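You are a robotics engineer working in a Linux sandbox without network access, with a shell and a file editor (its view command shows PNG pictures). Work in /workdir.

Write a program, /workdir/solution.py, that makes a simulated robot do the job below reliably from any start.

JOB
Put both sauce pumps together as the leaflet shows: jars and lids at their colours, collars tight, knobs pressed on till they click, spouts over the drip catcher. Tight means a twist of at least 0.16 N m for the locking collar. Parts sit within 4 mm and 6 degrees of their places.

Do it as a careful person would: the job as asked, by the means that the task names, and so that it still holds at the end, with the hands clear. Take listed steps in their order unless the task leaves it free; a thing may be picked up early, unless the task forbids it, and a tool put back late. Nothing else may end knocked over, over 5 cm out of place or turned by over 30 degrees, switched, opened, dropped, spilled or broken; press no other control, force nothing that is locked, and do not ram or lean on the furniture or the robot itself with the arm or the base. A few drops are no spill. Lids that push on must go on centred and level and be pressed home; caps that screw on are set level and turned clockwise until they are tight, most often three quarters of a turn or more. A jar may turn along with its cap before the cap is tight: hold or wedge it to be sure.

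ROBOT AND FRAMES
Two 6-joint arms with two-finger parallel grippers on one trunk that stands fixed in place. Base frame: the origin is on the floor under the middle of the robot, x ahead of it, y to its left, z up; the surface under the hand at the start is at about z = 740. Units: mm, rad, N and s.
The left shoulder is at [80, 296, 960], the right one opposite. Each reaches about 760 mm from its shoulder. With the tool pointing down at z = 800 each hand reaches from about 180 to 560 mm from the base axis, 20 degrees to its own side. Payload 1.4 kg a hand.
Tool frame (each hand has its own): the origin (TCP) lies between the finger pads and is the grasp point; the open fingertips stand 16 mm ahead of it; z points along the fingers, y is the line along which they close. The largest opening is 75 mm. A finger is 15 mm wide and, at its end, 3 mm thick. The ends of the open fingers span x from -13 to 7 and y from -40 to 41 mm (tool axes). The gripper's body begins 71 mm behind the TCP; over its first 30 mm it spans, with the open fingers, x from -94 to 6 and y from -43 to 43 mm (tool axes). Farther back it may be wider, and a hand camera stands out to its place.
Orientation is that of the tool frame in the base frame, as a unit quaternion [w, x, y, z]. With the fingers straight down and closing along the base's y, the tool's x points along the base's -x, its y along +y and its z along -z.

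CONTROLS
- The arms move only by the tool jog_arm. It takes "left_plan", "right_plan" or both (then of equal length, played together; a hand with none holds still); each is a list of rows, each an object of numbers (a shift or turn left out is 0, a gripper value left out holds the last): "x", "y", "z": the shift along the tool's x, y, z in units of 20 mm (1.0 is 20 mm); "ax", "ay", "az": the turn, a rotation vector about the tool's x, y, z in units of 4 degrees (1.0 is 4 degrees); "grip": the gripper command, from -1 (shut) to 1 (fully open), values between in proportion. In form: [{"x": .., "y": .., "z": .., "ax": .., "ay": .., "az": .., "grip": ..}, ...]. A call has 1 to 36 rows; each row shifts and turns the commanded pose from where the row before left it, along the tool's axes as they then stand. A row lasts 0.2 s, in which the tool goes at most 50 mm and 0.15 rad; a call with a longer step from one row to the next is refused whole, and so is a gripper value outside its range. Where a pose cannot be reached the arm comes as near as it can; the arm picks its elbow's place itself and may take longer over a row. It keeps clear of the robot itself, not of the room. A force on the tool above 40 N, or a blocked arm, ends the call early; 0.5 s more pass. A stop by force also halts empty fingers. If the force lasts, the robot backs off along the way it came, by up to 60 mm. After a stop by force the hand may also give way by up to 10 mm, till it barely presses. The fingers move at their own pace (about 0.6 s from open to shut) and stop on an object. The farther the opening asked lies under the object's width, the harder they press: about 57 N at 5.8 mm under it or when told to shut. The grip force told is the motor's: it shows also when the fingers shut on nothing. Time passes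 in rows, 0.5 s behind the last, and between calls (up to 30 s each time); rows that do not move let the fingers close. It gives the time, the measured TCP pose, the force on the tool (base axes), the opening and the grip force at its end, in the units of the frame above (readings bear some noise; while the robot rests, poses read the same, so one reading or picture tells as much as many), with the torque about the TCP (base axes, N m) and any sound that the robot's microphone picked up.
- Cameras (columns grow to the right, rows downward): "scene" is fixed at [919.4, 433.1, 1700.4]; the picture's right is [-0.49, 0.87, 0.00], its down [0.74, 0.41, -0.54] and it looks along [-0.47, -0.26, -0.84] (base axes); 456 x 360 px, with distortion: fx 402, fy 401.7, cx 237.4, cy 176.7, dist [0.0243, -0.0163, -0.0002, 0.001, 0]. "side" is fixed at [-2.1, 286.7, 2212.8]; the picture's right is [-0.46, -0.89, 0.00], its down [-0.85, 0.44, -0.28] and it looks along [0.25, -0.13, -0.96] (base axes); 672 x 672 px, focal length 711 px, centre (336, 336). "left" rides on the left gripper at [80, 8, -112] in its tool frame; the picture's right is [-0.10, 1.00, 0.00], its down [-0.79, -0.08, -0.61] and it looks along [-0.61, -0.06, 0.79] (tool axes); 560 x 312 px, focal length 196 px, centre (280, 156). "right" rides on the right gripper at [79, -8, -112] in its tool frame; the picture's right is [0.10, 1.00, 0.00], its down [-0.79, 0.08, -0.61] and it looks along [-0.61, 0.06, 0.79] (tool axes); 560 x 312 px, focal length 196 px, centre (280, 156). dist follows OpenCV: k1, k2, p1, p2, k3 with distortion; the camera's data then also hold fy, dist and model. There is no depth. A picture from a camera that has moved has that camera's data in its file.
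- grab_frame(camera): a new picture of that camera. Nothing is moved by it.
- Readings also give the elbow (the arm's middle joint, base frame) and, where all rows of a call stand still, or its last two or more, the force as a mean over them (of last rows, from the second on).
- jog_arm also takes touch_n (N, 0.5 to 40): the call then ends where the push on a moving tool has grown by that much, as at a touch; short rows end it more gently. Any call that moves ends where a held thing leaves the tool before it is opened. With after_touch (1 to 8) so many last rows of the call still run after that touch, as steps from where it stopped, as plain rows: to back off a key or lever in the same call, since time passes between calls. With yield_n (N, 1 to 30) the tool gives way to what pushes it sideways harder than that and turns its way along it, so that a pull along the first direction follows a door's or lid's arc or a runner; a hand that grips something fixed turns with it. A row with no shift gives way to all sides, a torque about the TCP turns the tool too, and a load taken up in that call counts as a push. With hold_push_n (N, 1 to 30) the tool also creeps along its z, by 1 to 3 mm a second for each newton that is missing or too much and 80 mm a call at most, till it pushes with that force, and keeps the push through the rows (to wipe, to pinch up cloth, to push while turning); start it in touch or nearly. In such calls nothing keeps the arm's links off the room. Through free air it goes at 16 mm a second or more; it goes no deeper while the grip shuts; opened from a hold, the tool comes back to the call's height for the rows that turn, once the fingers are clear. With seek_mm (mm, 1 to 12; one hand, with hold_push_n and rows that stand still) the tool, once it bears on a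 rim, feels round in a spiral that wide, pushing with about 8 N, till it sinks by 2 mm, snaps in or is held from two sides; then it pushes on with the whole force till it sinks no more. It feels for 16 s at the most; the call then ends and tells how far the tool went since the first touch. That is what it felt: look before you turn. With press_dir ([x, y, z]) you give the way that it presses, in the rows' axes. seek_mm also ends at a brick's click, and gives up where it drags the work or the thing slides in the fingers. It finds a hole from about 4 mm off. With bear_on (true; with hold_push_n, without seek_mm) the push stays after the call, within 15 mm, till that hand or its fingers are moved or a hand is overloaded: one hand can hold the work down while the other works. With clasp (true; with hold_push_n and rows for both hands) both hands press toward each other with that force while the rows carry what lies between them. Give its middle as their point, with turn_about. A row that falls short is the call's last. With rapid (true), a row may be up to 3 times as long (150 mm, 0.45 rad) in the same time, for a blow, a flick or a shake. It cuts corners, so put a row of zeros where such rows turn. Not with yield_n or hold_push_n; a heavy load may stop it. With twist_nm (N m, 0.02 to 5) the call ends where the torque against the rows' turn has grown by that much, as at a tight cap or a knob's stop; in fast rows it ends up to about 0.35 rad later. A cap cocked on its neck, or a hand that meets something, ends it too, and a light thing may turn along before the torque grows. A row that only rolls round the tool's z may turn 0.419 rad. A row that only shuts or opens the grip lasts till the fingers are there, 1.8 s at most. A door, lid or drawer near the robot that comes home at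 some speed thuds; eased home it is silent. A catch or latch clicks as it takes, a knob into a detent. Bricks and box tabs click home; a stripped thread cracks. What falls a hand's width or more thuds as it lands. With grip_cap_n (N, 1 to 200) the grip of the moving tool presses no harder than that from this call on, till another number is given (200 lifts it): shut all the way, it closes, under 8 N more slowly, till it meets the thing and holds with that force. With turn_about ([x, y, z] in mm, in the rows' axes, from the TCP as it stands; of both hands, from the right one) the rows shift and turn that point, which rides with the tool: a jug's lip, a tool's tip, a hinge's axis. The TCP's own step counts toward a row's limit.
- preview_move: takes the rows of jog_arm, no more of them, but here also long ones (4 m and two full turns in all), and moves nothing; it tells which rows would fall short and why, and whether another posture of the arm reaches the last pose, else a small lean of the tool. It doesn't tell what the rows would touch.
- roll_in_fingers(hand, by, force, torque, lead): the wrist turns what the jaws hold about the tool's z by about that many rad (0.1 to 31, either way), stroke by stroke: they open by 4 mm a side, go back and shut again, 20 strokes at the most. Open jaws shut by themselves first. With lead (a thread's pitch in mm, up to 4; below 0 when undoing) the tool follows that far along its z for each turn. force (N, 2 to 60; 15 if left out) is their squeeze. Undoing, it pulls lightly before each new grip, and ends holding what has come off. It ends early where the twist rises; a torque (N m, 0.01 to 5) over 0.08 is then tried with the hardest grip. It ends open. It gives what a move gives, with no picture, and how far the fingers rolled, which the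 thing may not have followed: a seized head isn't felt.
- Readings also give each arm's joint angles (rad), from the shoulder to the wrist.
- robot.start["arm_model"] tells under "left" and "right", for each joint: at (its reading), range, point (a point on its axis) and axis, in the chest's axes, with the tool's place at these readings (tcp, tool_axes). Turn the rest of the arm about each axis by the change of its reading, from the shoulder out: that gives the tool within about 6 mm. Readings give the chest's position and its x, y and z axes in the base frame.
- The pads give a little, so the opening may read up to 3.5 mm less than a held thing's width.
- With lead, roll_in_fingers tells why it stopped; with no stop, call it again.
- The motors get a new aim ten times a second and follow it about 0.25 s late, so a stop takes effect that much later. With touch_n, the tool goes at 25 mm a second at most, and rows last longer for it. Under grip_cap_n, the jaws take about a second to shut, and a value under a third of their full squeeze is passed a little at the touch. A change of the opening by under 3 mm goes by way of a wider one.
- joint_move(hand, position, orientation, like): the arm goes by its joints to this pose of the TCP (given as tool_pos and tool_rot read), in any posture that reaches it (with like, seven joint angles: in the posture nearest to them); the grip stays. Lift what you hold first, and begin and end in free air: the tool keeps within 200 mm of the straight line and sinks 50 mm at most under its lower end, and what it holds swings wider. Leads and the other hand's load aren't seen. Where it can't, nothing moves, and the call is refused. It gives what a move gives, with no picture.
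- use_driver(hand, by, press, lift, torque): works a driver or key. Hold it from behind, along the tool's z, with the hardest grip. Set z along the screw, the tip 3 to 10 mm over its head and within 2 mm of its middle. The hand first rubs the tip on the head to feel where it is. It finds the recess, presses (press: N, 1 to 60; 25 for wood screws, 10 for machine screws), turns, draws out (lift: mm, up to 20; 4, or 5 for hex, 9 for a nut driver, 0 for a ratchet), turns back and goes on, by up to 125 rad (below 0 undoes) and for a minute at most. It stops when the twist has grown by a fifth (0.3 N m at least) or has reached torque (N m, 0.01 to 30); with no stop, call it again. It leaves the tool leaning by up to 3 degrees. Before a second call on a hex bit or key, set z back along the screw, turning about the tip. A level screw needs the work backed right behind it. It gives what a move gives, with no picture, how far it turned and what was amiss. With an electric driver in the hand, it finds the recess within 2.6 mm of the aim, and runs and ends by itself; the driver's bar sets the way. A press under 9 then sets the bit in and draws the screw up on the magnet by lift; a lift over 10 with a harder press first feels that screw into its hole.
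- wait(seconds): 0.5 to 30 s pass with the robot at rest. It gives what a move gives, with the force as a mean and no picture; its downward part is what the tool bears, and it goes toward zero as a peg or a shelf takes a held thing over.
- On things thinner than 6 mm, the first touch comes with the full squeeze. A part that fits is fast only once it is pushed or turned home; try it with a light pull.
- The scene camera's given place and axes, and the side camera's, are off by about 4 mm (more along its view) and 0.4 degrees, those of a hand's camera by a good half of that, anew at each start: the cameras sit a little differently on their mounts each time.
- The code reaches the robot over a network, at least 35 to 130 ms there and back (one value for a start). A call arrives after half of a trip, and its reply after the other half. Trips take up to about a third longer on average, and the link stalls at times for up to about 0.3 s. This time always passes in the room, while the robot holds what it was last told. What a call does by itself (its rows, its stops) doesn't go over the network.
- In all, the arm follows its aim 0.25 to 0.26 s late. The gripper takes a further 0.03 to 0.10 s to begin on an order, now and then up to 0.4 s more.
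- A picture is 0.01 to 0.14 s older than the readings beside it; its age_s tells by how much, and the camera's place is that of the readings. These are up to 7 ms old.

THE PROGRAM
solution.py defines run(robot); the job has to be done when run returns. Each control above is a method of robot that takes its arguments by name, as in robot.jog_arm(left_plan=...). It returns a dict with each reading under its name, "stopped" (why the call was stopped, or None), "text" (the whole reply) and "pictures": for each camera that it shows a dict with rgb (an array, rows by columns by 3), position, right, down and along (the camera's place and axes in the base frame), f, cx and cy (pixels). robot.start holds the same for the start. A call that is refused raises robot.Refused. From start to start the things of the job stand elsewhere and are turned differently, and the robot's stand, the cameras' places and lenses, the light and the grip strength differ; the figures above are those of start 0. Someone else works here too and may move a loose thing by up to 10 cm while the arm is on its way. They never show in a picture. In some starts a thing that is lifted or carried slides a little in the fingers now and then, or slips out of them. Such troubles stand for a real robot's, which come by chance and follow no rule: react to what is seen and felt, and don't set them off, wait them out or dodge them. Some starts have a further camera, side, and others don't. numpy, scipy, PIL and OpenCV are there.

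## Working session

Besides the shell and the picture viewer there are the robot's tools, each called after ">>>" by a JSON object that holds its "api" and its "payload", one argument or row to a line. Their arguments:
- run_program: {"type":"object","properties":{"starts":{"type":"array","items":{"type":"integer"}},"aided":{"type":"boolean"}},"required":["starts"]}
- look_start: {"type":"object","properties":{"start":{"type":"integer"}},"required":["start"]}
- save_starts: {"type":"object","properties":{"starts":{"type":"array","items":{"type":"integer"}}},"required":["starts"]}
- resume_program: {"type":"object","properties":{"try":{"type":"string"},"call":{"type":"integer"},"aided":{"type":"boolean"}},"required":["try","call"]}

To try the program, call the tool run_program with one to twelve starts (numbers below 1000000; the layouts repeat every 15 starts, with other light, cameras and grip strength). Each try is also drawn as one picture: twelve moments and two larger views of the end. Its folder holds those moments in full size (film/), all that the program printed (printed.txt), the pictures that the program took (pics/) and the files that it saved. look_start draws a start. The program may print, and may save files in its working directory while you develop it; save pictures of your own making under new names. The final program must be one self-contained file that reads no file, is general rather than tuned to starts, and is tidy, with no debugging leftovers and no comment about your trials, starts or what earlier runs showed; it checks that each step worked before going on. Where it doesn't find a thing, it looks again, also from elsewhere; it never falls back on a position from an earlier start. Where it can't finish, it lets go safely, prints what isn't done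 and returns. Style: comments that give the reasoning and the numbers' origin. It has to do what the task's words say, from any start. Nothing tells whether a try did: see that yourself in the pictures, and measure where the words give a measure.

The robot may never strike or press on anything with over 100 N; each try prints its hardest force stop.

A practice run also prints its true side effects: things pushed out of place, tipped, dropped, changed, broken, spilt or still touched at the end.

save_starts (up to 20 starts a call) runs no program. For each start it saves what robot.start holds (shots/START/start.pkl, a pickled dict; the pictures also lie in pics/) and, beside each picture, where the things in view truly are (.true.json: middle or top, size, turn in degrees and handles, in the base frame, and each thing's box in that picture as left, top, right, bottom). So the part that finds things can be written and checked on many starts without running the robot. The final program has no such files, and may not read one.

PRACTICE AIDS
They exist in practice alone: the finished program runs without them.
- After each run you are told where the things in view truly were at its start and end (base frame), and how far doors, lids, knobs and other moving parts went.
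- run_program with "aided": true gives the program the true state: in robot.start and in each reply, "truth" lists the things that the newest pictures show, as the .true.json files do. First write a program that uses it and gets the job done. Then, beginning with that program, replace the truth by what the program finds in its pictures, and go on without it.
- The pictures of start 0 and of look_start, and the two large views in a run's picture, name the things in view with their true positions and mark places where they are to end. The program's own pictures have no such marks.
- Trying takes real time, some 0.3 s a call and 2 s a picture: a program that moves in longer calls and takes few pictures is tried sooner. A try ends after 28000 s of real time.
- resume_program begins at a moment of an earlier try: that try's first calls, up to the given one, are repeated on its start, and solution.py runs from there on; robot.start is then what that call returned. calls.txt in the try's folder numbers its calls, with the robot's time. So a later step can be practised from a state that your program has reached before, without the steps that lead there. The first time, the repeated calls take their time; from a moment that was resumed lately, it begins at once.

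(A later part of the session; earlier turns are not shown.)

```bash
cd /workdir; cat src/plan.py src/seats.py
```

```text
# ---------------------------------------------------------------- planning

BACK = 55.0  # mm by which the hand stands back along its fingers before a grip and after letting go
PLATE = np.array([prism(-140, 0, 300, 900, 0, 845)])  # the robot's own foot plate, with the room that it keeps from it
HANDS_APART = 24.0  # mm that the robot keeps between its hands
TOUCH = 2.7  # mm of their room that the fingertips may give up to the ground: they may just touch it
LOOSE = 8.0  # mm by which the fingers open to let go
RELAY_COST = 1.5  # setting a part down on the way is rated like a tilt of 55 degrees


def placed(T, points):
    """Points with their room in a fourth column, carried by the pose T."""
    return np.column_stack([apply(T, points[:, :3]), points[:, 3]])


def link_points(hand, T):
    """Points along the forearm and the wrist, with their room."""
    joints = forward(hand, inverse(hand, T))[1]
    p = np.vstack([spread(joints[2], joints[3], 40), spread(joints[3], joints[4], 25)])
    return np.column_stack([p, np.full(len(p), 55.0)])


def apart(a, b):
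    """The least room between two sets of points, beyond their own."""
    squares = (a[:, :3] ** 2).sum(1)[:, None] + (b[:, :3] ** 2).sum(1) - 2 * a[:, :3] @ b[:, :3].T
    return (np.sqrt(np.maximum(squares, 0)) - a[:, 3:] - b[:, 3]).min()


def tilt_of(poses):
    """Degrees between the fingers and straight down."""
    return np.degrees(np.arccos(np.clip(-poses[..., 2, 2], -1, 1)))


def awkwardness(hand, tools):
    """A cost that grows as the joints near their stops; endless where the poses are out of reach."""
    room = joint_room(inverse(hand, tools))
    return np.where(room < 0.03, np.inf, 14 * np.maximum(0.3 - room, 0) ** 2)


class Place:
    """Poses in which a part may be taken or left, each with a cost, and how far the part goes straight up from them."""

    def __init__(self, poses, rise, costs=0.0, upright=False):
        self.poses, self.rise, self.upright = np.array(poses), rise, upright
        self.costs = np.zeros(len(poses)) + costs


class Leg:
    """One hand's share of a part's way: it takes the part with one of its kind's grips, and leaves it at the goal or
    there passes it to the hand of the onward leg. The turns are those that leave the part as it is."""

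    def __init__(self, hand, thing, grips, number):
        self.hand, self.thing, self.number = hand, thing, number
        self.grip, self.width, self.opening = grips.tools[number], grips.widths[number], grips.openings[number]
        self.first_turn = self.last_turn = LEVEL
        self.rise, self.goal, self.final, self.onward, self.cost = 0.0, None, False, None, 0.0


class Stances:
    """The cost of every way for one hand to hold a part at a place, by pose, grip and turn of the part. Reach and
    ground are rated for all at once; the room among the things is checked only for those that come into question."""

    def __init__(self, planner, hand, thing, place, taking, chosen=None):
        self.planner, self.hand, self.thing, self.place, self.taking = planner, hand, thing, place, taking
        grips = self.grips = planner.grips[thing.name]
        self.cost = np.full((len(place.poses), len(grips.tools), len(grips.turns)), np.inf, np.float32)
        chosen = np.arange(len(grips.tools)) if chosen is None else chosen
        relative = grips.turns @ grips.tools[chosen, None]
        for k, pose in enumerate(place.poses):
            tools = pose @ relative
            tilt = tilt_of(tools)
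            lowest = (tools[..., 2, :3] @ HAND_CORNERS[:, :3].T - HAND_CORNERS[:, 3]).min(-1) + tools[..., 2, 3]
            ok = (tilt < (4 if place.upright else 70)) & (lowest > TABLE - TOUCH)
            ok[ok] = lowest[ok] > planner.world.ground(tools[ok][:, :2, 3]) - TOUCH
            if ok.any():
                ends = np.array([tools[ok]] * 3)
                ends[1, :, 2, 3] += place.rise
                ends[2, :, :3, 3] -= BACK * ends[2, :, :3, 2]
                cost = np.full(ok.shape, np.inf)
                cost[ok] = awkwardness(hand, ends).max(0) + (tilt[ok] / 45) ** 2 + place.costs[k]
                self.cost[k, chosen] = cost
        for failed_hand, failed, penalty in thing.failures if taking else ():  # what has failed is not soon tried again
            if failed_hand == hand:
                self.cost += penalty * (np.abs(grips.tools[:, :3, 2] - failed[:3, 2]).max(1) < 0.1)[:, None]
        self.best = self.cost.min(2)
        self.checked = {}  # with the opening that has room

    def turn(self, k, grip):
        return self.grips.turns[self.cost[k, grip].argmin()]

    def crowding(self, clouds):
        """A cost for too little room."""
        free, ground = self.planner.room(np.vstack(clouds), [self.thing])
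        return np.inf if min(free, ground + TOUCH) < 0 else (max(8 - free, 0) / 8) ** 2 + 0.2 * max(-ground, 0)

    def confirm(self, k, grip):
        """Whether the best turn for this pose and grip has been checked already; if not, that is done now."""
        index = k, grip, self.cost[k, grip].argmin()
        if index in self.checked:
            return True
        self.checked[index] = None
        T, width = self.place.poses[k] @ self.turn(k, grip) @ self.grips.tools[grip], self.grips.widths[grip]
        shut = hand_points(max(width - 2, 0))
        carrying = [placed(shifted(T, UP * up), shut) for up in np.linspace(0, self.place.rise, 2 + int(self.place.rise / 30))]
        cost = self.crowding(carrying + [link_points(self.hand, T)])
        if np.isfinite(cost):
            # A part is taken with the fingers well open, or else as narrow as they are for letting go.
            choices = [(self.grips.openings[grip], 0.0), (width + LOOSE + 1, 0.7)] if self.taking else [(width + LOOSE, 0.0)]
            options = [(max(cost, self.crowding([placed(T @ lifted(-back), hand_points(opening)) for back in (0, 20, BACK)])) + extra,
                        opening) for opening, extra in choices]
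            cost, self.checked[index] = min(options)
        self.cost[index] += cost
        self.best[k, grip] = self.cost[k, grip].min()
        return False

    def best_grips(self, most, among):
        """The cheapest grips that have room; the others are dropped."""
        found = []
        for _ in range(12 * most):
            cost = np.where(among, self.best + self.grips.costs, np.inf)
            cost[:, found] = np.inf
            k, grip = np.unravel_index(cost.argmin(), cost.shape)
            if len(found) == most or np.isinf(cost[k, grip]):
                break
            if self.confirm(k, grip):
                found.append(grip)
        self.cost[:, np.setdiff1d(np.arange(len(self.grips.costs)), found)] = np.inf
        self.best = self.cost.min(2)
        return np.array(found, int)

    def begin(self, grip):
        leg = Leg(self.hand, self.thing, self.grips, grip)
        leg.first_turn, leg.rise, leg.opening = self.turn(0, grip), self.place.rise, self.checked[0, grip, self.cost[0, grip].argmin()]
        return leg

    def end(self, leg, k, cost, final):
        leg.goal, leg.last_turn, leg.cost, leg.final = self.place.poses[k], self.turn(k, leg.number), cost, final
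        return leg


class Handover:
    """The cost, for each grip of one hand, of passing the part to the other hand in mid-air, which then puts it in
    place. It stands in for the first hand's Stances at the goal."""

    MEETINGS = np.array([frame((x, 0, 1010), rot_z(a) @ rot_x(b) @ rot_z(c)) for x in (310, 380)
                         for a in range(0, 360, 20) for b in range(0, 181, 15) for c in range(0, 360, 20)])

    def __init__(self, hand, taker):
        self.hand, self.taker, self.grips, self.ways = hand, taker, taker.grips, {}
        self.takes = taker.best_grips(5, True)
        self.costs = [RELAY_COST + taker.best[0, g] + self.grips.costs[g] + self.effort(taker.hand, g) for g in self.takes]
        self.best = np.full((1, len(self.grips.tools)), np.min(self.costs, initial=np.inf) + 0.5)

    def effort(self, hand, grip):
        """For each meeting pose, what it costs the hand to be there, and to come or go along its fingers."""
        tools = self.MEETINGS @ self.grips.tools[grip]
        return np.maximum(awkwardness(hand, tools), awkwardness(hand, tools @ lifted(-BACK))) + (tilt_of(tools) / 70) ** 2

    def swept(self, grip, opening):
        return np.vstack([placed(self.grips.tools[grip] @ lifted(-back), hand_points(opening)[::2]) for back in (0, BACK)])

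    def confirm(self, k, grip):
        if grip in self.ways:
            return True
        grips, taker = self.grips, self.taker
        self.ways[grip], self.best[0, grip] = None, np.inf
        giving, effort = self.swept(grip, grips.widths[grip] + LOOSE), None
        for take, costs in zip(self.takes, self.costs):
            taking = self.swept(take, grips.openings[take])
            room = apart(giving, taking) - HANDS_APART
            if room < 0:
                continue
            effort = self.effort(self.hand, grip) if effort is None else effort
            total = costs + effort + (max(10 - room, 0) / 8) ** 2
            for m in np.argsort(total)[:12]:
                if total[m] < self.best[0, grip]:
                    M = self.MEETINGS[m]
                    one, other = [np.vstack([placed(M, points), link_points(hand, M @ grips.tools[g])])
                                  for points, hand, g in ((giving, self.hand, grip), (taking, taker.hand, take))]
                    if apart(one, other) > HANDS_APART and taker.planner.room(np.vstack([one, other]), [taker.thing])[0] > 25:
                        self.ways[grip], self.best[0, grip] = (M, take), total[m]
        return False

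    def best_grips(self, most, among):
        return np.flatnonzero(among)

    def end(self, leg, k, cost, final):
        leg.goal, take = self.ways[leg.number]
        leg.cost, leg.onward = cost, self.taker.end(Leg(self.taker.hand, leg.thing, self.grips, take), 0, cost, final)
        return leg


class Planner:
    """Chooses hands, grips and ways."""

    def __init__(self, world):
        self.world, self.grips = world, all_grips()
        self.kept_free = []  # poses of the stand on its way, where nothing may be set down

    def room(self, points, but=()):
        """The least room that the points have, beyond their own, from the things and from the ground."""
        p, own = points[:, :3], points[:, 3]
        low, high = (p - own[:, None]).min(0), (p + own[:, None]).max(0)
        free = min(30.0, (prism_distance(PLATE, p) - own).min() + 4) if low[0] < 200 else 30.0
        for thing in self.world.things:
            shape, middle = thing.shape, apply(thing.T, thing.shape.middle)
            if thing in but or thing.holder or np.maximum(low - middle, middle - high).max() > shape.radius + free:
                continue
            q = apply(inv(thing.T), p)
            near = np.maximum(shape.low - q, q - shape.high).max(1) - own < free
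            if near.any():
                distance = prism_distance(shape.solid[1:], q[near]) if thing.kind.tint == 'green' else shape.distance(q[near])
                free = min(free, (distance - own[near]).min())
        return free, (p[:, 2] - own - self.world.ground(p[:, :2])).min()

    def raised(self, hand, T, height):
        """The tool pose taken up to that height, and drawn in as far as the arm then needs; None if that is no help."""
        T = shifted(T, UP * max(height - T[2, 3], 0))
        inward = unit((arm_base(hand) - T[:3, 3]) * [1, 1, 0])
        for back in range(0, 300, 10):
            if joint_room(inverse(hand, shifted(T, inward * back))) > 0.025:
                return shifted(T, inward * back)
        return None

    def route(self, arm, goal, opening):
        """True tool poses, one to a row, along the lowest way to the goal that keeps 20 mm of room. Close to its
        ends it need have no more room than they have."""
        points, other = hand_points(max(opening, arm.width))[::2], self.world.other(arm)
        if arm.held:
            cloud = arm.held.kind.cloud[::3]
            points = np.vstack([points, placed(arm.held.T, np.column_stack([cloud, np.ones(len(cloud))]))])
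        standing = np.vstack([placed(other.pose(), hand_points(other.width)[::2]), link_points(other.hand, other.pose())])

        def room(T):
            moving = np.vstack([placed(T, points), link_points(arm.hand, T)])
            return min(*self.room(moving), 30 if other.parked else apart(moving, standing) - HANDS_APART)

        start, options = arm.pose(), []
        ends = [(T, room(T)) for T in (start, goal)]
        heights = [0] + list(min(start[2, 3], goal[2, 3]) + np.arange(25, 330, 30))
        for height in heights:
            stops = [start] + [self.raised(arm.hand, T, height) for T in (start, goal)] + [goal]
            if any(T is None for T in stops):
                continue
            path = [T for A, B in zip(stops, stops[1:]) for T in swing(arm.hand, A, B)]
            worst = 0.0
            for T in (between(A, B, part) for A, B in zip([start] + path, path) for part in (0.5, 1)):
                needed = min([20] + [there - 2 + 0.15 * length(gap(end, T)) for end, there in ends])
                worst = min(worst, room(T) - needed)
                if worst < -20:
                    break
            if worst == 0:
                return path
            options.append((worst, len(options), path))
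        if not options or max(options)[0] < -12:
            raise Trouble(f'the {arm.hand} arm finds no way')
        return max(options)[2]

    def spots(self, thing, rests):
        """Free level places between and on the mats, where the part can be set down in one of the rests."""
        world, kind = self.world, thing.kind
        small, large = [mat.T for mat in world.mats()]
        cells = np.mgrid[180:620:30.0, small[1, 3] - 120:large[1, 3] + 121:30.0].reshape(2, -1).T
        cells = cells[np.abs(cells[:, 0] - (small[0, 3] + large[0, 3]) / 2) < 150]
        cells = np.vstack([cells, apply(thing.pose(), thing.shape.middle)[:2]])
        poses, costs = [], []
        for rest, period in rests:
            rest = shifted(rest, -apply(rest, thing.shape.middle) * [1, 1, 0])
            # Its footprint, as a few points that have room enough to cover it.
            foot = apply(rest, kind.cloud)
            half = np.abs(foot[:, :2]).max(0)
            along = np.eye(3)[half.argmax()] * (half.max() - 0.7 * half.min())
            for xy in cells:
                z = world.ground(xy[None])[0]
                for yaw in range(0, 360 if period else 1, 30):
                    middles = [(*xy, z + 12)] + np.linspace(-1, 1, 3)[:, None] * (rot_z(yaw) @ along)
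                    rim = (middles[:, None, :2] + (half.min() + 8) * np.array([(1, 1), (1, -1), (-1, 1), (-1, -1)])).reshape(-1, 2)
                    if np.ptp(world.ground(rim)) or not world.on_table(rim - [25, 0]).all() or any(
                            STAND.distance(apply(inv(T), middles * [1, 1, 0] + [0, 0, TABLE + 3])).min() < half.min() + 45 for T in self.kept_free):
                        continue
                    free = self.room(np.column_stack([middles, np.full(3, half.min() + 6)]), [thing])[0]
                    if free > 8:
                        poses.append(frame((*xy, z), rot_z(yaw)) @ rest)
                        costs.append((30 - free) / 50)
                    elif free < -half.max():
                        break
        return Place(poses, 20.0, costs)

    def leg(self, thing, start, goal):
        """The first leg of the cheapest way to bring the part from start to goal: at once, by way of a free spot or,
        where it has to be turned over, from hand to hand. None if there is none."""
        first, last = [[Stances(self, hand, thing, place, place is start) for hand in SIDE] for place in (start, goal)]
        best = self.cheapest(first, last, True)
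        if not best and (thing.name == 'spout' or tilt_of(start.poses[0]) < 135):
            last = [Handover(hand, taker) for hand, taker in zip(SIDE, last[::-1])]
            best = self.cheapest(first, last, True)
            return best or self.relay(thing, first, last, np.inf)
        if best and best.cost < RELAY_COST + 0.5:
            return best
        return self.relay(thing, first, last, best.cost if best else np.inf) or best

    def aside(self, thing, start):
        """A leg that brings the part to any free spot."""
        spots = self.spots(thing, thing.kind.set_down + thing.kind.topples)
        first = [Stances(self, hand, thing, start, True) for hand in SIDE]
        return self.cheapest(first, [Stances(self, a.hand, thing, spots, False, a.best_grips(30, True)) for a in first], False)

    def put_back(self, leg):
        """Gives the leg of a part in the hand a free spot for its goal."""
        thing = leg.thing
        last = Stances(self, leg.hand, thing, self.spots(thing, thing.kind.set_down + thing.kind.topples), False, [leg.number])
        while np.isfinite(last.best).any():
            k = last.best[:, leg.number].argmin()
            if last.confirm(k, leg.number):
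                return last.end(leg, k, 0, False)
        return None

    def relay(self, thing, first, last, limit):
        spots, grips = self.spots(thing, thing.kind.set_down), self.grips[thing.name]
        middle = [Stances(self, a.hand, thing, spots, True, np.union1d(a.best_grips(40, grips.grounded), b.best_grips(40, grips.grounded)))
                  for a, b in zip(first, last)]
        for _ in range(1500 if len(spots.poses) else 0):
            # By hand, spot and grip: getting there, and getting on from there.
            there, on = [np.array([m.best + (end.best[0] + grips.costs) for m, end in zip(middle, ends)]) for ends in (first, last)]
            total = there.min((0, 2)) + on.min((0, 2)) + RELAY_COST
            k = total.argmin()
            if total[k] >= limit:
                break
            (a, grip), (b, next_grip) = [np.unravel_index(c[:, k].argmin(), c[:, k].shape) for c in (there, on)]
            if last[b].confirm(0, next_grip) and all([first[a].confirm(0, grip), middle[a].confirm(k, grip), middle[b].confirm(k, next_grip)]):
                return middle[a].end(first[a].begin(grip), k, total[k], False)
        return None

    @staticmethod
    def cheapest(first, last, final):
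        for _ in range(800):
            total = np.array([a.best + b.best + a.grips.costs for a, b in zip(first, last)])
            if not np.isfinite(total).any():
                break
            h, k, grip = np.unravel_index(total.argmin(), total.shape)
            if first[h].confirm(0, grip) and last[h].confirm(k, grip):
                return last[h].end(first[h].begin(grip), k, total[h, k, grip], final)
        return None


# ---------------------------------------------------------------- where each part belongs

class Seat:
    """A part's place in the frame of its parent. The part is let go at the pose local, to which it comes straight
    down from entry mm higher, and ends drop mm lower. It has play mm of room to each side."""

    def __init__(self, parent, local, entry, play, drop=0.0, upright=False):
        self.parent, self.local, self.entry, self.play, self.drop, self.upright = parent, local, entry, play, drop, upright

    def place(self):
        return Place([self.parent.T @ self.local], self.entry + 15, upright=self.upright)


def in_barrel(z):
    return frame((0, BARREL_Y, z))


def seat_for(name, parent, x=0.0):
    return {'jar': lambda: Seat(parent, frame((x, POCKET_Y, POCKET_FLOOR)), 42, 1.5),
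            'catcher': lambda: Seat(parent, frame((0, TRAY_Y, TRAY_FLOOR)), 6, 2.5),
            'body': lambda: Seat(parent, lifted(3), 82, 1.2),
            'lid': lambda: Seat(parent, lifted(82), 22, 0.6),
            'ball': lambda: Seat(parent, in_barrel(115.5), 0, 3.0, drop=100.5),
            'spring': lambda: Seat(parent, in_barrel(108), 18.5, 0.6, drop=60.5),
            'plunger': lambda: Seat(parent, in_barrel(70.5), 33.5, 0.4),
            'collar': lambda: Seat(parent, in_barrel(96), 62, 0.6, upright=True),
            'knob': lambda: Seat(parent, lifted(78), 11, 0.4),
            'spout': lambda: Seat(parent, frame((0, RISER_Y, 68.3)), 24, 0.4)}[name.split()[-1]]()


def stand_site(world):
    """Where the stand is best worked on, and the parts in its way. A collar can only be screwed on with the fingers
    straight down, which the left arm manages up to 430 mm from its axis; the nearer the right arm is as well, the
    fewer small parts have to be passed over. So the stand is drawn along the gap between the mats."""
    stand = world.named('stand')[0]
    loose = [t for t in world.things if t.name not in FIXED + ('stand',) and not t.parent]
    corners = np.array([(x, y, 0) for x in (-95, 95) for y in (-93.5, 93.5)])
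    rim = np.vstack([spread(corners[a], corners[b], 20) for a, b in ((0, 1), (1, 3), (3, 2), (2, 0))] + [corners])
    options = []
    for shift in np.mgrid[-250:60:10.0, -100:101:10.0, 0:1].reshape(3, -1).T:
        T = shifted(stand.T, shift)
        edge = apply(T, rim * 1.09)[:, :2]
        if shift.any() and (world.ground(edge).max() > TABLE or not world.on_table(edge + [5, 0]).all() or edge[:, 0].min() < 185):
            continue
        barrels = apply(T, [(s * POCKET_X, POCKET_Y + BARREL_Y, 0) for s in (-1, 1)])
        left, right = [np.linalg.norm((barrels - arm_base(hand))[:, :2], axis=1).max() for hand in SIDE]
        options.append(((max(left - 420, 0) / 30) ** 2 + (max(right - 450, 0) / 150) ** 2 + 0.5 * shift.any(), T))
    best = (np.inf,)
    for cost, T in sorted(options, key=lambda o: o[0]):
        if cost < best[0]:
            way = [between(stand.T, T, part) for part in (0.2, 0.4, 0.6, 0.8, 1)]
            near = [t for t in loose if np.linalg.norm(t.T[:2, 3] - way[2][:2, 3]) < 400 and (T != stand.T).any()]
            room = {t: min(STAND.distance(apply(inv(U) @ t.T, t.kind.cloud[::4])).min() for U in way) for t in near}
            now = {t: STAND.distance(apply(inv(stand.T) @ t.T, t.kind.cloud[::4])).min() for t in near}
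            in_way = [t for t in near if room[t] < min(22, now[t] - 1)]
            best = min(best, (cost + 0.7 * len(in_way), T, in_way), key=lambda o: o[0])
    return best[1:]
```

```bash
cd /workdir; cat src/skills.py src/job.py src/dev.py
```

```text
# ---------------------------------------------------------------- what a hand does

def tool_at(hand, bearing, radius, height, tilt, roll=0):
    """A tool pose by its bearing (outward) and distance from the arm's axis, its tilt away from it, and its roll."""
    R = rot_z(bearing * SIDE[hand])
    return frame(arm_base(hand) * [1, 1, 0] + R @ [radius, 0, height], R @ rot_y(-tilt) @ rot_z(roll * SIDE[hand]) @ DOWN)


PARKED = (20, 270, 980, 0)
# Views that between them show all of the table that the arms reach, from above anything that stands on it.
SURVEY = {'left': [(-30, 300, 960, -10, 0), (-25, 400, 960, 10, 10), (10, 430, 960, 15, -10), (35, 420, 960, 10, 10),
                   (45, 300, 960, -12, -15), (5, 290, 960, -12, 0), (-45, 380, 950, 0, -50), PARKED],
          'right': [(-35, 300, 950, -12, 0), (-45, 400, 950, 0, 20), (-25, 420, 950, 10, 0), (0, 420, 950, 10, -10),
                    (10, 290, 950, -12, 0), (-10, 360, 930, 0, 60), (-55, 400, 950, 8, -30), PARKED]}


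class Worker:
    """Picks parts up, carries them and puts them in place, looking before each step and checking after it."""

    def __init__(self, robot):
        self.world = World(robot)
        self.planner = Planner(self.world)
        self.out = None  # the arm that is not parked

    def travel(self, arm, T, opening=None):
        if self.out not in (None, arm):
            self.park()
        self.out = arm
        if not arm.sure:
            arm.resync()
        path = self.planner.route(arm, T, opening or 0)
        if path:
            arm.follow(path, opening, still=1)

    def park(self):
        if self.out:
            self.travel(self.out, tool_at(self.out.hand, *PARKED))
            self.out = None

    def survey(self):
        world = self.world
        world.forget_pictures()
        for arm in world.arms.values():
            arm.resync()
            arm.follow(swing(arm.hand, arm.pose(), tool_at(arm.hand, *PARKED)))
        for hand, arm in world.arms.items():
            for view in SURVEY[hand]:
                arm.follow(swing(hand, arm.pose(), tool_at(hand, *view)), opening=0, still=1)
                world.look(arm)
        finder = Finder(world)
        finder.find_mats()
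        finder.find_all()
        world.forget_pictures()

    def see(self, arm, *things):
        """Takes a picture and fits the things in it, along with the nearest mat, which tells how the hand leans."""
        world = self.world
        picture = world.look(arm)
        mat = min(world.mats(), key=lambda m: np.linalg.norm(m.T[:3, 3] - arm.pose()[:3, 3]))
        fits = world.study(picture, [mat, *things])
        world.forget_pictures()
        return fits

    def locate(self, arm, thing):
        """Makes sure that a loose thing still lies where it is thought to."""
        if not self.see(arm, thing)[thing].good:
            raise Lost(thing)

    def reach_for(self, leg):
        """Brings the open fingers round the part."""
        world, thing = self.world, leg.thing
        arm, planned, hold_ = world.arms[leg.hand], thing.T, leg.first_turn @ leg.grip
        self.travel(arm, thing.T @ hold_ @ lifted(-BACK), leg.opening)
        world.loosen(thing, variances(1, 2) if thing.parent else world.resting(thing.kind, thing.T, 2.5, 2.5))
        self.locate(arm, thing)
        change = gap(planned @ hold_, thing.T @ hold_)
        if np.linalg.norm(change[:3]) > 7 or np.linalg.norm(change[3:]) > 0.12:
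            raise Trouble(f'the {thing.name} lies otherwise than planned for')
        arm.go(thing.T @ hold_ @ lifted(-35), thing.T @ hold_, pace=12)
        note('at', arm.miss(thing.T @ hold_))
        self.see(arm, thing)
        note('seen', arm.miss(thing.T @ hold_))
        arm.settle(thing.T @ hold_, np.array([1.5, 1.5, 1.2]))
        note('settled', arm.miss(thing.T @ hold_))
        return arm

    def pick(self, leg):
        world, thing = self.world, leg.thing
        arm = self.reach_for(leg)
        arm.set_grip(0)
        note('width', arm.width, leg.width, arm.reply[arm.hand + '_grip_force'])
        if not leg.width - 5 < arm.width < leg.width + 3:
            arm.set_grip(leg.opening)
            arm.go(arm.pose() @ lifted(-BACK))
            raise Trouble(f'the fingers missed the {thing.name}')
        # The pads have drawn the part to their middle.
        held = inv(arm.pose()) @ thing.T @ leg.first_turn
        held = shifted(held, -Y_AXIS * (held @ leg.grip)[1, 3])
        world.put(thing, held, variances(0, 0), arm)
        self.allow_slide(thing, 1.2, 2.0)
        arm.go(shifted(arm.pose(), UP * leg.rise), pace=10)
        self.check_held(arm)
        note('in hand', gap(leg.grip, inv(thing.T)))
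        return arm

    def allow_slide(self, thing, mm, deg):
        """A held part may have slid along the pads and turned between them."""
        A = adjoint(inv(thing.T))
        self.world.loosen(thing, A @ variances([mm, 0.3 * mm, mm], [0.5 * deg, deg, 0.5 * deg]) @ A.T)

    def check_held(self, arm, *things):
        thing = arm.held
        fits = self.see(arm, thing, *things)
        if not fits[thing].good and fits[thing].count > 25:
            self.allow_slide(thing, 5, 12)
            fits = self.see(arm, thing, *things)
            if not fits[thing].good:
                raise Lost(thing)
        return fits

    def let_go(self, arm):
        arm.set_grip(min(arm.width + 3 + LOOSE, 75))
        arm.go(arm.pose() @ lifted(-BACK), pace=14, touching=not arm.sure)

    def set_down(self, arm, leg):
        world, thing, goal = self.world, leg.thing, leg.goal @ leg.last_turn
        self.travel(arm, shifted(goal, UP * 20) @ inv(thing.T))
        self.allow_slide(thing, 0.5, 1.0)
        self.check_held(arm)
        tool = goal @ inv(thing.T)
        arm.go(shifted(tool, UP * 6), pace=8)
        arm.go(shifted(tool, -UP * 1.5), pace=3, still=2, touching=True)
        note('down', arm.miss(tool))
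        rest = shifted(leg.goal, (arm.pose() @ thing.T - goal)[:3, 3] * [1, 1, 0])
        world.put(thing, rest, world.resting(thing.kind, rest, 2, 2))
        self.let_go(arm)
        self.locate(arm, thing)

    def around(self, seat):
        """The seat's pump, whose parts may all have been shifted within their play, and the stand."""
        world, top = self.world, seat.parent
        while top.parent and top.parent.parent:
            top = top.parent
        stand = top.parent or top
        shown = [t for t in world.family(top) if t.name not in ('ball', 'spring')] if top.parent else []
        world.loosen(stand, variances([0.7, 0.7, 0.05], [0.02, 0.02, 0.3]))
        for thing in shown:
            world.loosen(thing, variances([0.7, 0.7, 0.2], 0.3))
        return [stand] + shown

    def enter(self, arm, leg, seat):
        """Leads the held part down into its seat."""
        thing, local = leg.thing, seat.locals[leg.choice]

        def tool(height):
            return shifted(seat.parent.T @ local @ leg.last_turn, UP * height) @ inv(thing.T)

        def foot():
            return apply(thing.T @ inv(leg.last_turn), UP * thing.shape.low[2])

        def miss(height=0):
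            return arm.miss(tool(height), foot())

        def look():
            self.allow_slide(thing, 0.4, 0.7)
            self.check_held(arm, *self.around(seat))

        def sink(height, pace):
            arm.go(tool(height), pace=pace, touching=True)
            note('sank', height, miss(height), arm.force)
            for wide in (4, 6, 9, 0):
                if miss(max(height, -1))[2] < 5:
                    return True
                if wide:
                    arm.circle(wide)
                    note('circled', miss(height), arm.force)
            return False

        self.travel(arm, tool(seat.entry + 15))
        look()
        for _ in range(6):
            arm.go(tool(seat.entry + 5), pace=5)
            look()
            arm.settle(tool(seat.entry + 4), np.array([0.9, 0.9, 4]) * max(1, seat.play / 1.2), foot(), 3)
            note('over', miss(seat.entry))
            if sink(max(seat.entry - 9, -4), 3) and (seat.entry < 9 or sink(-4, 7)):
                return
            arm.go(tool(seat.entry + 15), pace=8, still=0)
        raise Trouble(f'the {thing.name} would not go in')

    def stroke(self, arm, body):
        """The tool poses of the longest clockwise stroke that the wrist and the other pump's rod allow."""
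        own = self.world.family(body.parent)
        hub = apply(body.T, (0, BARREL_Y, 114))
        ahead = math.degrees(math.atan2(*(hub - arm_base(arm.hand))[1::-1]))
        runs = [[]]
        for yaw in np.arange(ahead + 120, ahead - 121, -6):
            T = frame(hub, rot_z(yaw) @ DOWN)
            if joint_room(inverse(arm.hand, T)) > 0.06 and self.planner.room(placed(shifted(T, -UP * 4), hand_points(54)), own)[0] > 3:
                runs[-1].append(T)
            else:
                runs.append([])
        return max(runs, key=len)

    def screw(self, arm, collar, body):
        turned = 0
        while turned < 1800:
            stroke = self.stroke(arm, body)
            here = min(range(len(stroke)), key=lambda k: length(gap(stroke[k], arm.pose())))
            arm.set_grip(54)
            arm.follow(stroke[here::-1], still=1)
            self.see(arm, *self.around(Seat(body, LEVEL, 0, 0)))
            stroke = self.stroke(arm, body)
            note('regrip', arm.miss(stroke[0]), len(stroke), 'collar', (inv(body.T) @ collar.T)[:3, 3])
            arm.settle(stroke[0], np.array([2, 2, 2]))
            arm.set_grip(0, 35)
            start = arm.pose()
            stopped = arm.follow([shifted(T, (start - stroke[0])[:3, 3] * [0.5, 0.5, 1] - UP) for T in stroke[1:]], still=1, touching=True, twist_nm=0.2)
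            angle = math.degrees(gap(start, arm.pose())[5]) % 360
            turned += angle
            note('turned', round(turned), arm.twist(), arm.width, arm.force)
            self.world.loosen(collar, variances([0, 0, 1.0], 0))
            for _ in range(12 if stopped else 0):
                arm.run(arm.rows_to([arm.aim @ frame(R=rot_z(1.4))] * 2))
                note('tighten', arm.twist(), arm.q[5], arm.reply[arm.hand + '_grip_force'])
                if arm.twist() > 0.4:
                    return

    def insert(self, arm, leg, seat):
        world, thing, local = self.world, leg.thing, seat.locals[leg.choice]
        arm.heard.clear()
        self.enter(arm, leg, seat)
        if thing.name == 'knob':
            arm.press(thing.T[:3, 3], 45, lambda: arm.heard & {'snap', 'click'})
        if thing.name == 'spout':
            arm.press(thing.T[:3, 3], 9, lambda: arm.heard & {'snap', 'click'})
        world.tie(thing, seat.parent, lifted(-seat.drop) @ local, variances([seat.play, seat.play, 3.0], 1.5))
        if thing.name == 'collar':
            self.screw(arm, thing, seat.parent)
        self.let_go(arm)
        fit = self.see(arm, *self.around(seat)).get(thing)
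        note('sits', fit and fit.score, gap(seat.parent.T @ local, thing.T))

    def swivel(self, spout):
        """Turns a spout in its riser till it points straight ahead, and pushes it home."""
        world, body = self.world, spout.parent
        goal = frame(spout.T[:3, 3], body.T[:3, :3])
        leg = self.planner.leg(spout, Place([goal], 0.0), Place([spout.T], 0.0))
        note('SWIVEL', leg.hand, leg.cost, leg.grip[:3, 3], leg.grip[:3, 2])
        arm = self.reach_for(leg)
        arm.set_grip(0, 20)
        note('width', arm.width)
        held = inv(arm.pose()) @ spout.T
        turn = gap(spout.T, goal)[5]
        arm.follow([spout.T @ frame(R=rot([0, 0, a])) @ inv(held) for a in np.linspace(0, turn, 2 + int(abs(turn) / 0.1))[1:]], still=1, touching=True)
        arm.press(held[:3, 3], 9)
        note('swivelled', gap(goal, arm.pose() @ held))
        world.tie(spout, body, frame((0, RISER_Y, 68.3)), variances([0.4, 0.4, 3], [1.5, 1.5, 5]))
        self.let_go(arm)
        fit = self.see(arm, *self.around(Seat(body, LEVEL, 0, 0))).get(spout)
        note('sits', fit and fit.score, gap(body.T, spout.T))

    def bring(self, thing, seat):
        """Puts the part in its seat, or with no seat out of the stand's way."""
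        for _ in range(8):
            leg = self.planner.leg(thing, seat and seat.place())
            if leg is None:
                raise Trouble(f'no way was found to move the {thing.name}')
            note('LEG', thing.name, leg.hand, leg.final, round(leg.cost, 1), leg.width)
            try:
                arm = self.pick(leg)
                if leg.final:
                    return self.insert(arm, leg, seat)
                self.set_down(arm, leg)
                if not seat:
                    return
            except Lost:
                raise
            except Trouble as trouble:
                note(trouble)

    def draw_stand(self, goal):
        world, stand = self.world, self.world.named('stand')[0]
        for _ in range(4):
            leg = self.planner.leg(stand, Place([goal], 0.0), Place([stand.T], 0.0))
            try:
                arm = self.reach_for(leg)
            except Trouble as trouble:
                note(trouble)
                continue
            arm.set_grip(0)
            held, way = inv(arm.pose()) @ stand.T, goal[:3, 3] - stand.T[:3, 3]
            tool = shifted(arm.pose(), way)
            arm.go(shifted(arm.pose(), UP * 8), shifted(tool, UP * 8 + 8 * unit(way)), pace=10)
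            note('drawn', arm.miss(tool), arm.force)
            arm.go(shifted(arm.pose(), -UP * 1))
            T = arm.pose() @ held
            T = frame((*T[:2, 3], TABLE), rot_z(math.degrees(math.atan2(T[1, 0], T[0, 0]))))
            world.put(stand, T, world.resting(stand.kind, T, 3, 2))
            self.let_go(arm)
            self.locate(arm, stand)
            note('stand', gap(goal, stand.T))
            return


# ---------------------------------------------------------------- the job

class Job(Worker):
    def __init__(self, robot):
        super().__init__(robot)
        self.surveyed = self.sited = False

    def loose(self, name):
        return min((t for t in self.world.named(name) if not t.parent), key=lambda t: t.T[0, 3])

    def site_stand(self):
        stand = self.world.named('stand')[0]
        goal, in_way = stand_site(self.world)
        self.planner.kept_free = [between(stand.T, goal, k / 3) for k in range(4)]
        for thing in in_way:
            self.bring(thing, None)
            mark(self)
        self.planner.kept_free = []
        if (goal != stand.T).any():
            self.draw_stand(goal)

    def steps(self):
        stand = self.world.named('stand')[0]

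        def on(parent, name):
            return next((t for t in self.world.things if t.parent is parent and t.name == name), None)

        pumps = [('red', -POCKET_X), ('yellow', POCKET_X)]
        yield 'catcher', stand, 0
        for colour, x in pumps:
            yield colour + ' jar', stand, x
        for colour, _ in pumps:
            yield 'body', on(stand, colour + ' jar'), 0
        bodies = [on(on(stand, colour + ' jar'), 'body') for colour, _ in pumps]
        for (colour, _), body in zip(pumps, bodies):
            yield colour + ' lid', body, 0
        for name in ('ball', 'spring', 'plunger', 'collar', 'knob', 'spout'):
            for body in bodies:
                yield name, on(body, 'plunger') if name == 'knob' else body, 0

    def do(self):
        if not self.surveyed:
            self.survey()
            self.surveyed = True
            mark(self)
        if not self.sited:
            self.site_stand()
            self.sited = True
            mark(self)
        for name, parent, x in self.steps():
            if not any(t.parent is parent for t in self.world.named(name)):
                self.bring(self.loose(name), seat_for(name, parent, x))
                mark(self)


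def run(robot):
    Job(robot).do()


# ---------------------------------------------------------------- development only
import os, sys, pickle, time, glob, json, traceback, io
np.set_printoptions(precision=1, suppress=True, linewidth=200)
cv2.setNumThreads(1)
CONF = json.load(open('/workdir/dev.json'))
LOG = open('log.txt', 'w', buffering=1)
START = int(os.getcwd().split('start')[-1].split('_')[0]) if 'start' in os.getcwd() else -1
class Proxy:
    def __init__(s, robot, n=0): s.r, s.n, s.start, s.Refused, s.t, s.truth = robot, n, robot.start, robot.Refused, robot.start.get('time_s', 0), None
    def __getattr__(s, name):
        f = getattr(s.r, name)
        def call(**k):
            r = f(**k); s.n += 1; s.t = r.get('time_s', s.t)
            if r.get('truth'): s.truth = r['truth']
            extra = {a: b for a, b in r.items() if not a.startswith(('left_', 'right_', 'chest')) and a not in ('text', 'pictures', 'truth', 'time_s') and b and name != 'grab_frame' and 'allow a turn' not in a and a != 'stops so far'}
            if extra: note('   <<', name, extra)
            return r
        return call
def fmt(v):
    if isinstance(v, np.floating): v = float(v)
    if isinstance(v, np.ndarray) and v.shape == (6,): return f'{v[:3]}{np.degrees(v[3:])}'
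    return f'{v:.2f}' if isinstance(v, float) else str(v)
def note(*a): print(f'{PX.n:4d} {PX.t:4.0f}', *map(fmt, a), file=LOG)
def trace(*a): pass
class Save(pickle.Pickler):
    def persistent_id(s, o):
        if isinstance(o, type) and globals().get(o.__name__) is o: return ('class', o.__name__)
        if isinstance(o, Kind): return ('kind', o.name)
        if isinstance(o, Shape): return ('shape', next(k.name for k in KINDS.values() if k.shape is o))
        if isinstance(o, Proxy): return ('robot', 0)
        if isinstance(o, dict) and 'red jar' in o and isinstance(o['red jar'], Grips): return ('grips', 0)
        if isinstance(o, dict) and 'text' in o: return ('reply', 0)
class Load(pickle.Unpickler):
    def persistent_load(s, p):
        k, n = p
        return globals()[n] if k == 'class' else KINDS[n] if k == 'kind' else KINDS[n].shape if k == 'shape' else PX if k == 'robot' else all_grips() if k == 'grips' else {}
class Stop(Exception): pass
def mark(job):
    Save(open(f'state_{PX.n}.pkl', 'wb')).dump(job)
    placed_ = [t.name for t in job.world.things if t.parent]
    note('MARK', len(placed_), 'cpu', round(time.process_time()))
    if job.sited and len(placed_) >= CONF.get('stop', 99): raise Stop
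SHOTS = []
_study = World.study
def study(self, picture, things=None):
    fits = _study(self, picture, things)
    if len(self.pictures) == 1:
        note('   fit', ' '.join(f"{t.name}:{f.score:.2f}/{f.count:.0f}" + (f"/s{f.surprise:.1f}" if f.count else '') + ('' if f.good else '!') for t, f in fits.items()))
        os.makedirs('looks', exist_ok=True)
        uv = [(np.vstack([e.uv for e, _ in f.seen]).astype(np.float16), f.found.astype(np.float16)) for f in fits.values() if f.count]
        pickle.dump(dict(rgb=picture.rgb, uv=uv, T=picture.T, hand=picture.arm.hand, width=picture.arm.width, mount=picture.arm.mount.T, truth=PX.truth,
                         things=[(t.name, self.in_camera(picture, t), bool(t.holder), t in fits) for t in self.things]), open(f'looks/{PX.n}.pkl', 'wb'))
    return fits
World.study = study
_follow = Arm.follow
LAGS = open('lags.txt', 'w', buffering=1) if 'start' in os.getcwd() else None
def follow(self, path, *a, **k):
    q0, l0 = self.q.copy(), self.lag.copy()
    Q = [self.joints_for(T) for T in path[-3:]]
    _follow(self, path, *a, **k)
    print(json.dumps(dict(n=PX.n, hand=self.hand, held=bool(self.held), rows=len(path), q0=q0.tolist(), l0=l0.tolist(), goal=[q.tolist() for q in Q], q=self.q.tolist(), lag=self.lag.tolist())), file=LAGS)
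Arm.follow = follow
def run(robot):
    global PX
    resume = CONF.get('resume') if robot.start.get('time_s', 0) > 0 else None
    PX = Proxy(robot, resume[1] if resume else 0)
    try:
        if resume:
            job = Load(open(f'/workdir/runs/{resume[0]}/state_{resume[1]}.pkl', 'rb')).load()
            for arm in job.world.arms.values(): arm.__dict__.setdefault('heard', set())
        else: job = Job(PX)
        if CONF.get('script'): exec(open(CONF['script']).read(), globals(), dict(job=job))
        else: job.do()
    except Stop: pass
    except Exception as e:
        note(traceback.format_exc()[-1500:]); print(repr(e))
    import resource
    note('END cpu', round(time.process_time()), 'MB', resource.getrusage(resource.RUSAGE_SELF).ru_maxrss // 1024)
```

```bash
cd /workdir; cat src/find.py; cat build.py; ls tools; cat tools/state.py tools/looks.py
```

```text
# ---------------------------------------------------------------- finding things

def silhouette(picture, kind, T, grow):
    """The pixels that a part at T (in the picture's frame) covers, and so many mm round them."""
    mask = np.zeros(picture.covered.shape, np.uint8)
    p = apply(T, kind.cloud)
    p = p[p[:, 2] > 40]
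    uv = np.rint(picture.project(p)).astype(int)
    inside = (uv >= 0).all(1) & (uv < [picture.width, picture.height]).all(1)
    size = np.ceil((kind.step / 2 + grow) * picture.f / p[:, 2]).astype(int)
    for n in np.unique(size[inside]):
        dots = np.zeros_like(mask)
        dots[tuple(uv[inside & (size == n)].T[::-1])] = 1
        mask |= cv2.dilate(dots, cv2.getStructuringElement(cv2.MORPH_ELLIPSE, (2 * n + 1, 2 * n + 1)))
    return mask > 0


class Finder:
    """Finds parts in the pictures that the world holds. Tints, summed over all pictures on a map of the table, propose
    places; there the parts' edges are fitted in several pictures at once. What is found is masked out."""

    CELL = 4.0

    def __init__(self, world, low=(120, -620), high=(850, 850)):
        self.world, self.pictures = world, list(world.pictures)
        self.cells = np.stack(np.meshgrid(*[np.arange(a, b, self.CELL) for a, b in zip(low, high)], indexing='ij'), -1)
        self.explained = {picture: picture.covered.copy() for picture in self.pictures}

    def heat(self, tint, height, size):
        """How much of the tint the pictures show at that height over each cell, on average over size mm."""
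        xy = self.cells.reshape(-1, 2)
        points = np.column_stack([xy, self.world.ground(xy) + height])
        total, weight = np.zeros((2, len(xy)))
        for picture in self.pictures:
            p = apply(inv(picture.T), points)
            at = np.flatnonzero(picture.shows(p))
            u, v = np.rint(picture.project(p[at])).astype(int).T
            w = ~self.explained[picture][v, u] * (300 / np.linalg.norm(p[at], axis=1)) ** 3
            total[at] += w * picture.tint(tint)[v, u]
            weight[at] += w
        total, weight = [cv2.GaussianBlur(a.reshape(self.cells.shape[:2]), (0, 0), size / self.CELL) for a in (total, weight)]
        return total / (weight + 0.25)

    def explain(self, thing):
        for picture in self.pictures:
            T = self.world.in_camera(picture, thing)
            if thing.kind.tint == 'green':  # things lie on the mats, so only their edges are accounted for
                lines = np.zeros(picture.covered.shape, np.uint8)
                u, v = np.rint(Edges(picture, thing.shape, T, most=9999).uv).astype(int).T
                lines[v, u] = 1
                self.explained[picture] |= cv2.dilate(lines, np.ones((7, 7))) > 0
            else:
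                self.explained[picture] |= silhouette(picture, thing.kind, T, 2.0)

    def views(self, shape, T, most):
        """The nearest pictures that show a shape at T unhidden, as a fit takes them."""
        probes = apply(T, shape.middle + 0.3 * (shape.high - shape.low) * np.vstack([np.eye(3), -np.eye(3)]))
        ranked = []
        for picture in self.pictures:
            C = inv(picture.T)
            p = apply(C, probes)
            ok = picture.shows(p)
            if ok.sum() >= 3:
                u, v = np.rint(picture.project(p[ok])).astype(int).T
                ranked.append((((~self.explained[picture][v, u]).sum() + 1) / np.linalg.norm(p.mean(0)) ** 2, picture, C))
        ranked.sort(key=lambda r: -r[0])
        return [(picture, C, self.world.in_the_way(picture, shape, C @ T)) for _, picture, C in ranked[:most]]

    def scan(self, kind, spot, reach, keep):
        """The best few resting poses of a kind with its middle near the spot, by a coarse match of edges."""
        shape, found = kind.shape, []
        shifts = np.linspace(-reach, reach, 2 * min(10, math.ceil(reach / 2.5)) + 1)
        for rest, period in kind.rests:
            rest = shifted(rest, -apply(rest, shape.middle) * [1, 1, 0])
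            base = frame((*spot, self.world.ground(spot[None])[0]))
            views = self.views(shape, base @ rest, 3)
            stride = 30 if shape.radius < 100 else 15
            grid = np.stack(np.meshgrid(shifts, shifts, np.radians([-stride / 3, 0, stride / 3] if period else [0])), -1).reshape(-1, 3)
            moves = np.zeros((len(grid), 6))
            moves[:, [0, 1, 5]] = grid
            for yaw in range(0, period or 1, stride):
                U = frame(R=rot_z(yaw)) @ rest
                edges = [e for picture, C, others in views for e in cues(picture, shape, C @ base @ U, others, 70)]
                if edges:
                    worth = agreement(edges, moves @ adjoint(inv(U)).T, 1.4 if shape.radius < 35 else 2.8)
                    found.append((worth.max(), nudge(base, moves[worth.argmax()]) @ U))
        return [T for _, T in sorted(found, key=lambda f: -f[0])[:keep]]

    def settle(self, kind, T):
        """Fits a part from a rough resting pose."""
        T = self.world.grounded(kind, T)
        return Fit(self.views(kind.shape, T, 4), kind.shape, T, self.world.resting(kind, T, 4.0, 7.0), 700)

    def adopt(self, kind, T):
        """Adds a part to the world, and lets every picture have its say on it."""
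        thing = self.world.add(kind, T, self.world.resting(kind, T, 3.0, 3.0))
        for picture in self.pictures:
            self.world.study(picture, [thing])
        self.explain(thing)
        return thing

    def find_mats(self):
        """The two green mats come first: they are large enough to be fitted while the arms' errors are still unknown.
        Each is the square that covers the most green; the one with the small parts' holders is on the right."""
        green, side = np.minimum(self.heat('green', MAT, 4) * 2, 1).astype(np.float32), round(300 / self.CELL)
        found = []
        for _ in range(2):
            best = (0,)
            for yaw in range(-20, 21, 2):
                turn = cv2.getRotationMatrix2D((side * 0.7, side * 0.7), -yaw, 1)
                turn[:, 2] += turn[:, :2] @ [side * 0.2, side * 0.2]
                square = cv2.warpAffine(np.ones((side, side), np.float32), turn, (round(side * 1.4) | 1,) * 2)
                covered = cv2.filter2D(green, -1, square, borderType=cv2.BORDER_CONSTANT)
                at = np.unravel_index(covered.argmax(), covered.shape)
                best = max(best, (covered[at], *self.cells[at], -yaw))
            if best[0] < 0.2 * side ** 2:
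                return
            found.append(frame((*best[1:3], TABLE), rot_z(best[3] - 90)))
            green[np.abs(self.cells - best[1:3]).max(-1) < 190] = 0
        for name, T in zip(('small mat', 'lid mat'), sorted(found, key=lambda T: T[1, 3])):
            self.world.add(KINDS[name], T, variances([15, 15, 0.2], [0.05, 0.05, 4]))
        # The pictures that show most of a mat go first, and narrow down where the others have to search.
        pairs = [(picture, mat) for picture in self.pictures for mat in self.world.mats()]
        for _ in range(2):
            shown = {(p, m): Edges(p, m.shape, self.world.in_camera(p, m), most=9999).weight.sum() for p, m in pairs}
            pairs = [(p, m) for p, m in sorted(pairs, key=shown.get, reverse=True)
                     if shown[p, m] > 80 and not self.world.study(p, [m])[m].good]
        for mat in self.world.mats():
            self.explain(mat)

    def tinted(self, kind, fit):
        """The area (mm²) of the fitted part that has its tint, less the area that has not."""
        areas = []
        for picture, C, _ in fit.views:
            mask = silhouette(picture, kind, C @ fit.T, -1.0) & ~self.explained[picture]
            areas.append((2 * picture.tint(kind.tint)[mask] - 1).sum() * (apply(C @ fit.T, kind.shape.middle)[2] / picture.f) ** 2)
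        return float(np.mean(areas))

    def missing(self, names):
        return [KINDS[n] for n in names if sum(t.name == n for t in self.world.things) < KINDS[n].count]

    def best_at(self, kinds, spot):
        """The kind and fit that account best for what lies at the spot, or None."""
        options = []
        for kind in kinds:
            for T in self.scan(kind, spot, min(0.45 * kind.shape.radius + 4, 60), 1 if kind.round else 3):
                fit = self.settle(kind, T)
                if fit.count:
                    area = self.tinted(kind, fit)
                    trace('   ', kind.name, apply(fit.T, kind.shape.middle).round(), round(fit.score, 2), round(area), round(fit.count))
                    if fit.score > kind.least_score and (area > 0 or kind.tint == 'grey' and kind.shape.radius > 60):
                        options.append(((fit.score - 0.25) * math.sqrt(max(area, 1) if kind.shape.radius < 60 or kind.tint != 'grey' else 1), kind, fit))
        return max(options, key=lambda o: o[0])[1:] if options else None

    def find(self, names, near, within, misses=4):
        """Looks for the missing parts among kinds of one tint, at the most promising places within reach of near."""
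        liking = np.exp(-0.5 * (np.linalg.norm(self.cells - near, axis=-1) / within) ** 4) * self.world.on_table(self.cells)
        while misses and self.missing(names):
            kinds = self.missing(names)
            size = min(kind.shape.radius for kind in kinds) * 0.35
            heat = self.heat(kinds[0].tint, 8, size)
            heat = (heat - 0.7 * cv2.GaussianBlur(heat, (0, 0), (2 * size + 20) / self.CELL)) * liking  # parts stand alone
            if heat.max() < 0.08:
                return
            spot = self.cells[np.unravel_index(heat.argmax(), heat.shape)]
            best = self.best_at(kinds, spot)
            trace(spot, round(heat.max(), 2), best and best[0].name)
            if best:
                self.adopt(best[0], best[1].T)
            else:
                liking = liking * (np.linalg.norm(self.cells - spot, axis=-1) > max(1.5 * size, 25))
                misses -= 1

    def find_all(self):
        small, large = [mat.T for mat in self.world.mats()]
        middle = (small[:2, 3] + large[:2, 3]) / 2
        for colour in ('red', 'yellow'):
            self.find([colour + ' lid', colour + ' jar'], large[:2, 3], 400)
        for kind in self.missing(['leaflet']):
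            best = self.best_at([kind], middle + [240, 0])
            if best:
                self.adopt(kind, best[1].T)
        self.find(['stand'], middle, 180)
        self.find(['catcher'], large[:2, 3], 400)
        self.find(['body'], large[:2, 3], 450)
        for x, y in PLUNGER_HOLDERS:
            fit = self.settle(KINDS['plunger'], small @ frame((x, y, MAT)))
            trace('plunger', fit.score)
            if fit.score > 0.4:
                self.adopt(KINDS['plunger'], fit.T)
        self.find(['collar', 'knob', 'spout', 'spring', 'ball', 'plunger'], small[:2, 3] + [0, 80], 520, 10)
#!/usr/bin/env python3
"""build.py final | build.py key=value ... (dev build; values are json)"""
import sys,json,re
src=''.join(open(f'/workdir/src/{f}.py').read() for f in open('/workdir/src/ORDER').read().split())
if sys.argv[1:]==['final']:
    src=''.join(l for l in src.splitlines(True) if not re.match(r'\s*(note|mark|trace)\(',l))
else:
    src="import os\nos.environ['OMP_NUM_THREADS']=os.environ['OPENBLAS_NUM_THREADS']='1'\n"+src+open('/workdir/src/dev.py').read()
    json.dump({k:json.loads(v) for k,v in (a.split('=',1) for a in sys.argv[1:])},open('/workdir/dev.json','w'))
compile(src,'solution.py','exec'); open('/workdir/solution.py','w').write(src); print(len(src.splitlines()),'lines')
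b0.py
bun0.py
bun1.py
bun2.py
bun3.py
bun4.py
cand.py
det0.py
det1.py
detall.sh
dims.py
err.py
fing0.py
fing1.py
fing2.py
kin0.py
lag.py
lg.sh
lib.py
looks.py
ortho.py
plan0.py
plan1.py
refine.py
reg0.py
replay.py
sheet.py
showdet.py
state.py
stiff.py
t_fit.py
t_kin.py
two.sh
zoom.py
zoomdet.py
"""from state import *; job=load('011',294)  -- offline access to a checkpoint"""
import os,sys,glob,subprocess
os.environ['OMP_NUM_THREADS']='1'
_src=''.join(open(f'/workdir/src/{f}.py').read() for f in open('/workdir/src/ORDER').read().split())+open('/workdir/src/dev.py').read().replace("open('log.txt', 'w', buffering=1)","sys.stdout")
exec(compile(_src,'sol','exec'),globals())
open('/tmp/sol.py','w').write(_src)
class _R: start={}; Refused=Exception
PX=Proxy(_R)
def load(run,n): return Load(open(glob.glob(f'/workdir/runs/{run}*/state_{n}.pkl')[0],'rb')).load()
"""looks.py run "[calls]" cols scale [x0,y0,x1,y1] [raw]"""
import sys,glob,pickle,cv2,numpy as np
sys.path.insert(0,'/workdir/tools')
from sheet import sheet
run=glob.glob(f'/workdir/runs/{sys.argv[1]}*')[0]; s=float(sys.argv[4]); box=eval(sys.argv[5]) if len(sys.argv)>5 else (0,0,560,312); ims=[]; lab=[]
for n in eval(sys.argv[2]):
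    try: D=pickle.load(open(f'{run}/looks/{n}.pkl','rb'))
    except FileNotFoundError: continue
    if 'rgb' not in D:
        G=[int(l.split()[0]) for l in open(f'{run}/calls.txt') if 'grab' in l]; D['rgb']=cv2.imread(sorted(glob.glob(f'{run}/pics/*.png'))[4+G.index(n)])[...,::-1]
    im=D['rgb'][box[1]:box[3],box[0]:box[2]]; im=(255*(im/255.)**.75).astype(np.uint8)
    im=cv2.resize(np.ascontiguousarray(im),None,fx=s,fy=s,interpolation=cv2.INTER_CUBIC)
    try:
        if len(sys.argv)<7:
          for uv,fo in pickle.load(open(f'{run}/looks/{n}.pkl','rb'))['uv']:
            for (u,v),w in zip(uv.astype(float),fo): cv2.circle(im,(int((u-box[0]+.5)*s*4-2),int((v-box[1]+.5)*s*4-2)),2 if s<3 else 3,(0,0,255) if w>.3 else (255,0,255),-1,cv2.LINE_AA,2)
    except FileNotFoundError: pass
    ims.append(im); lab.append(n)
sheet(ims,int(sys.argv[3]),'/workdir/view/a.png',1,lab)
```

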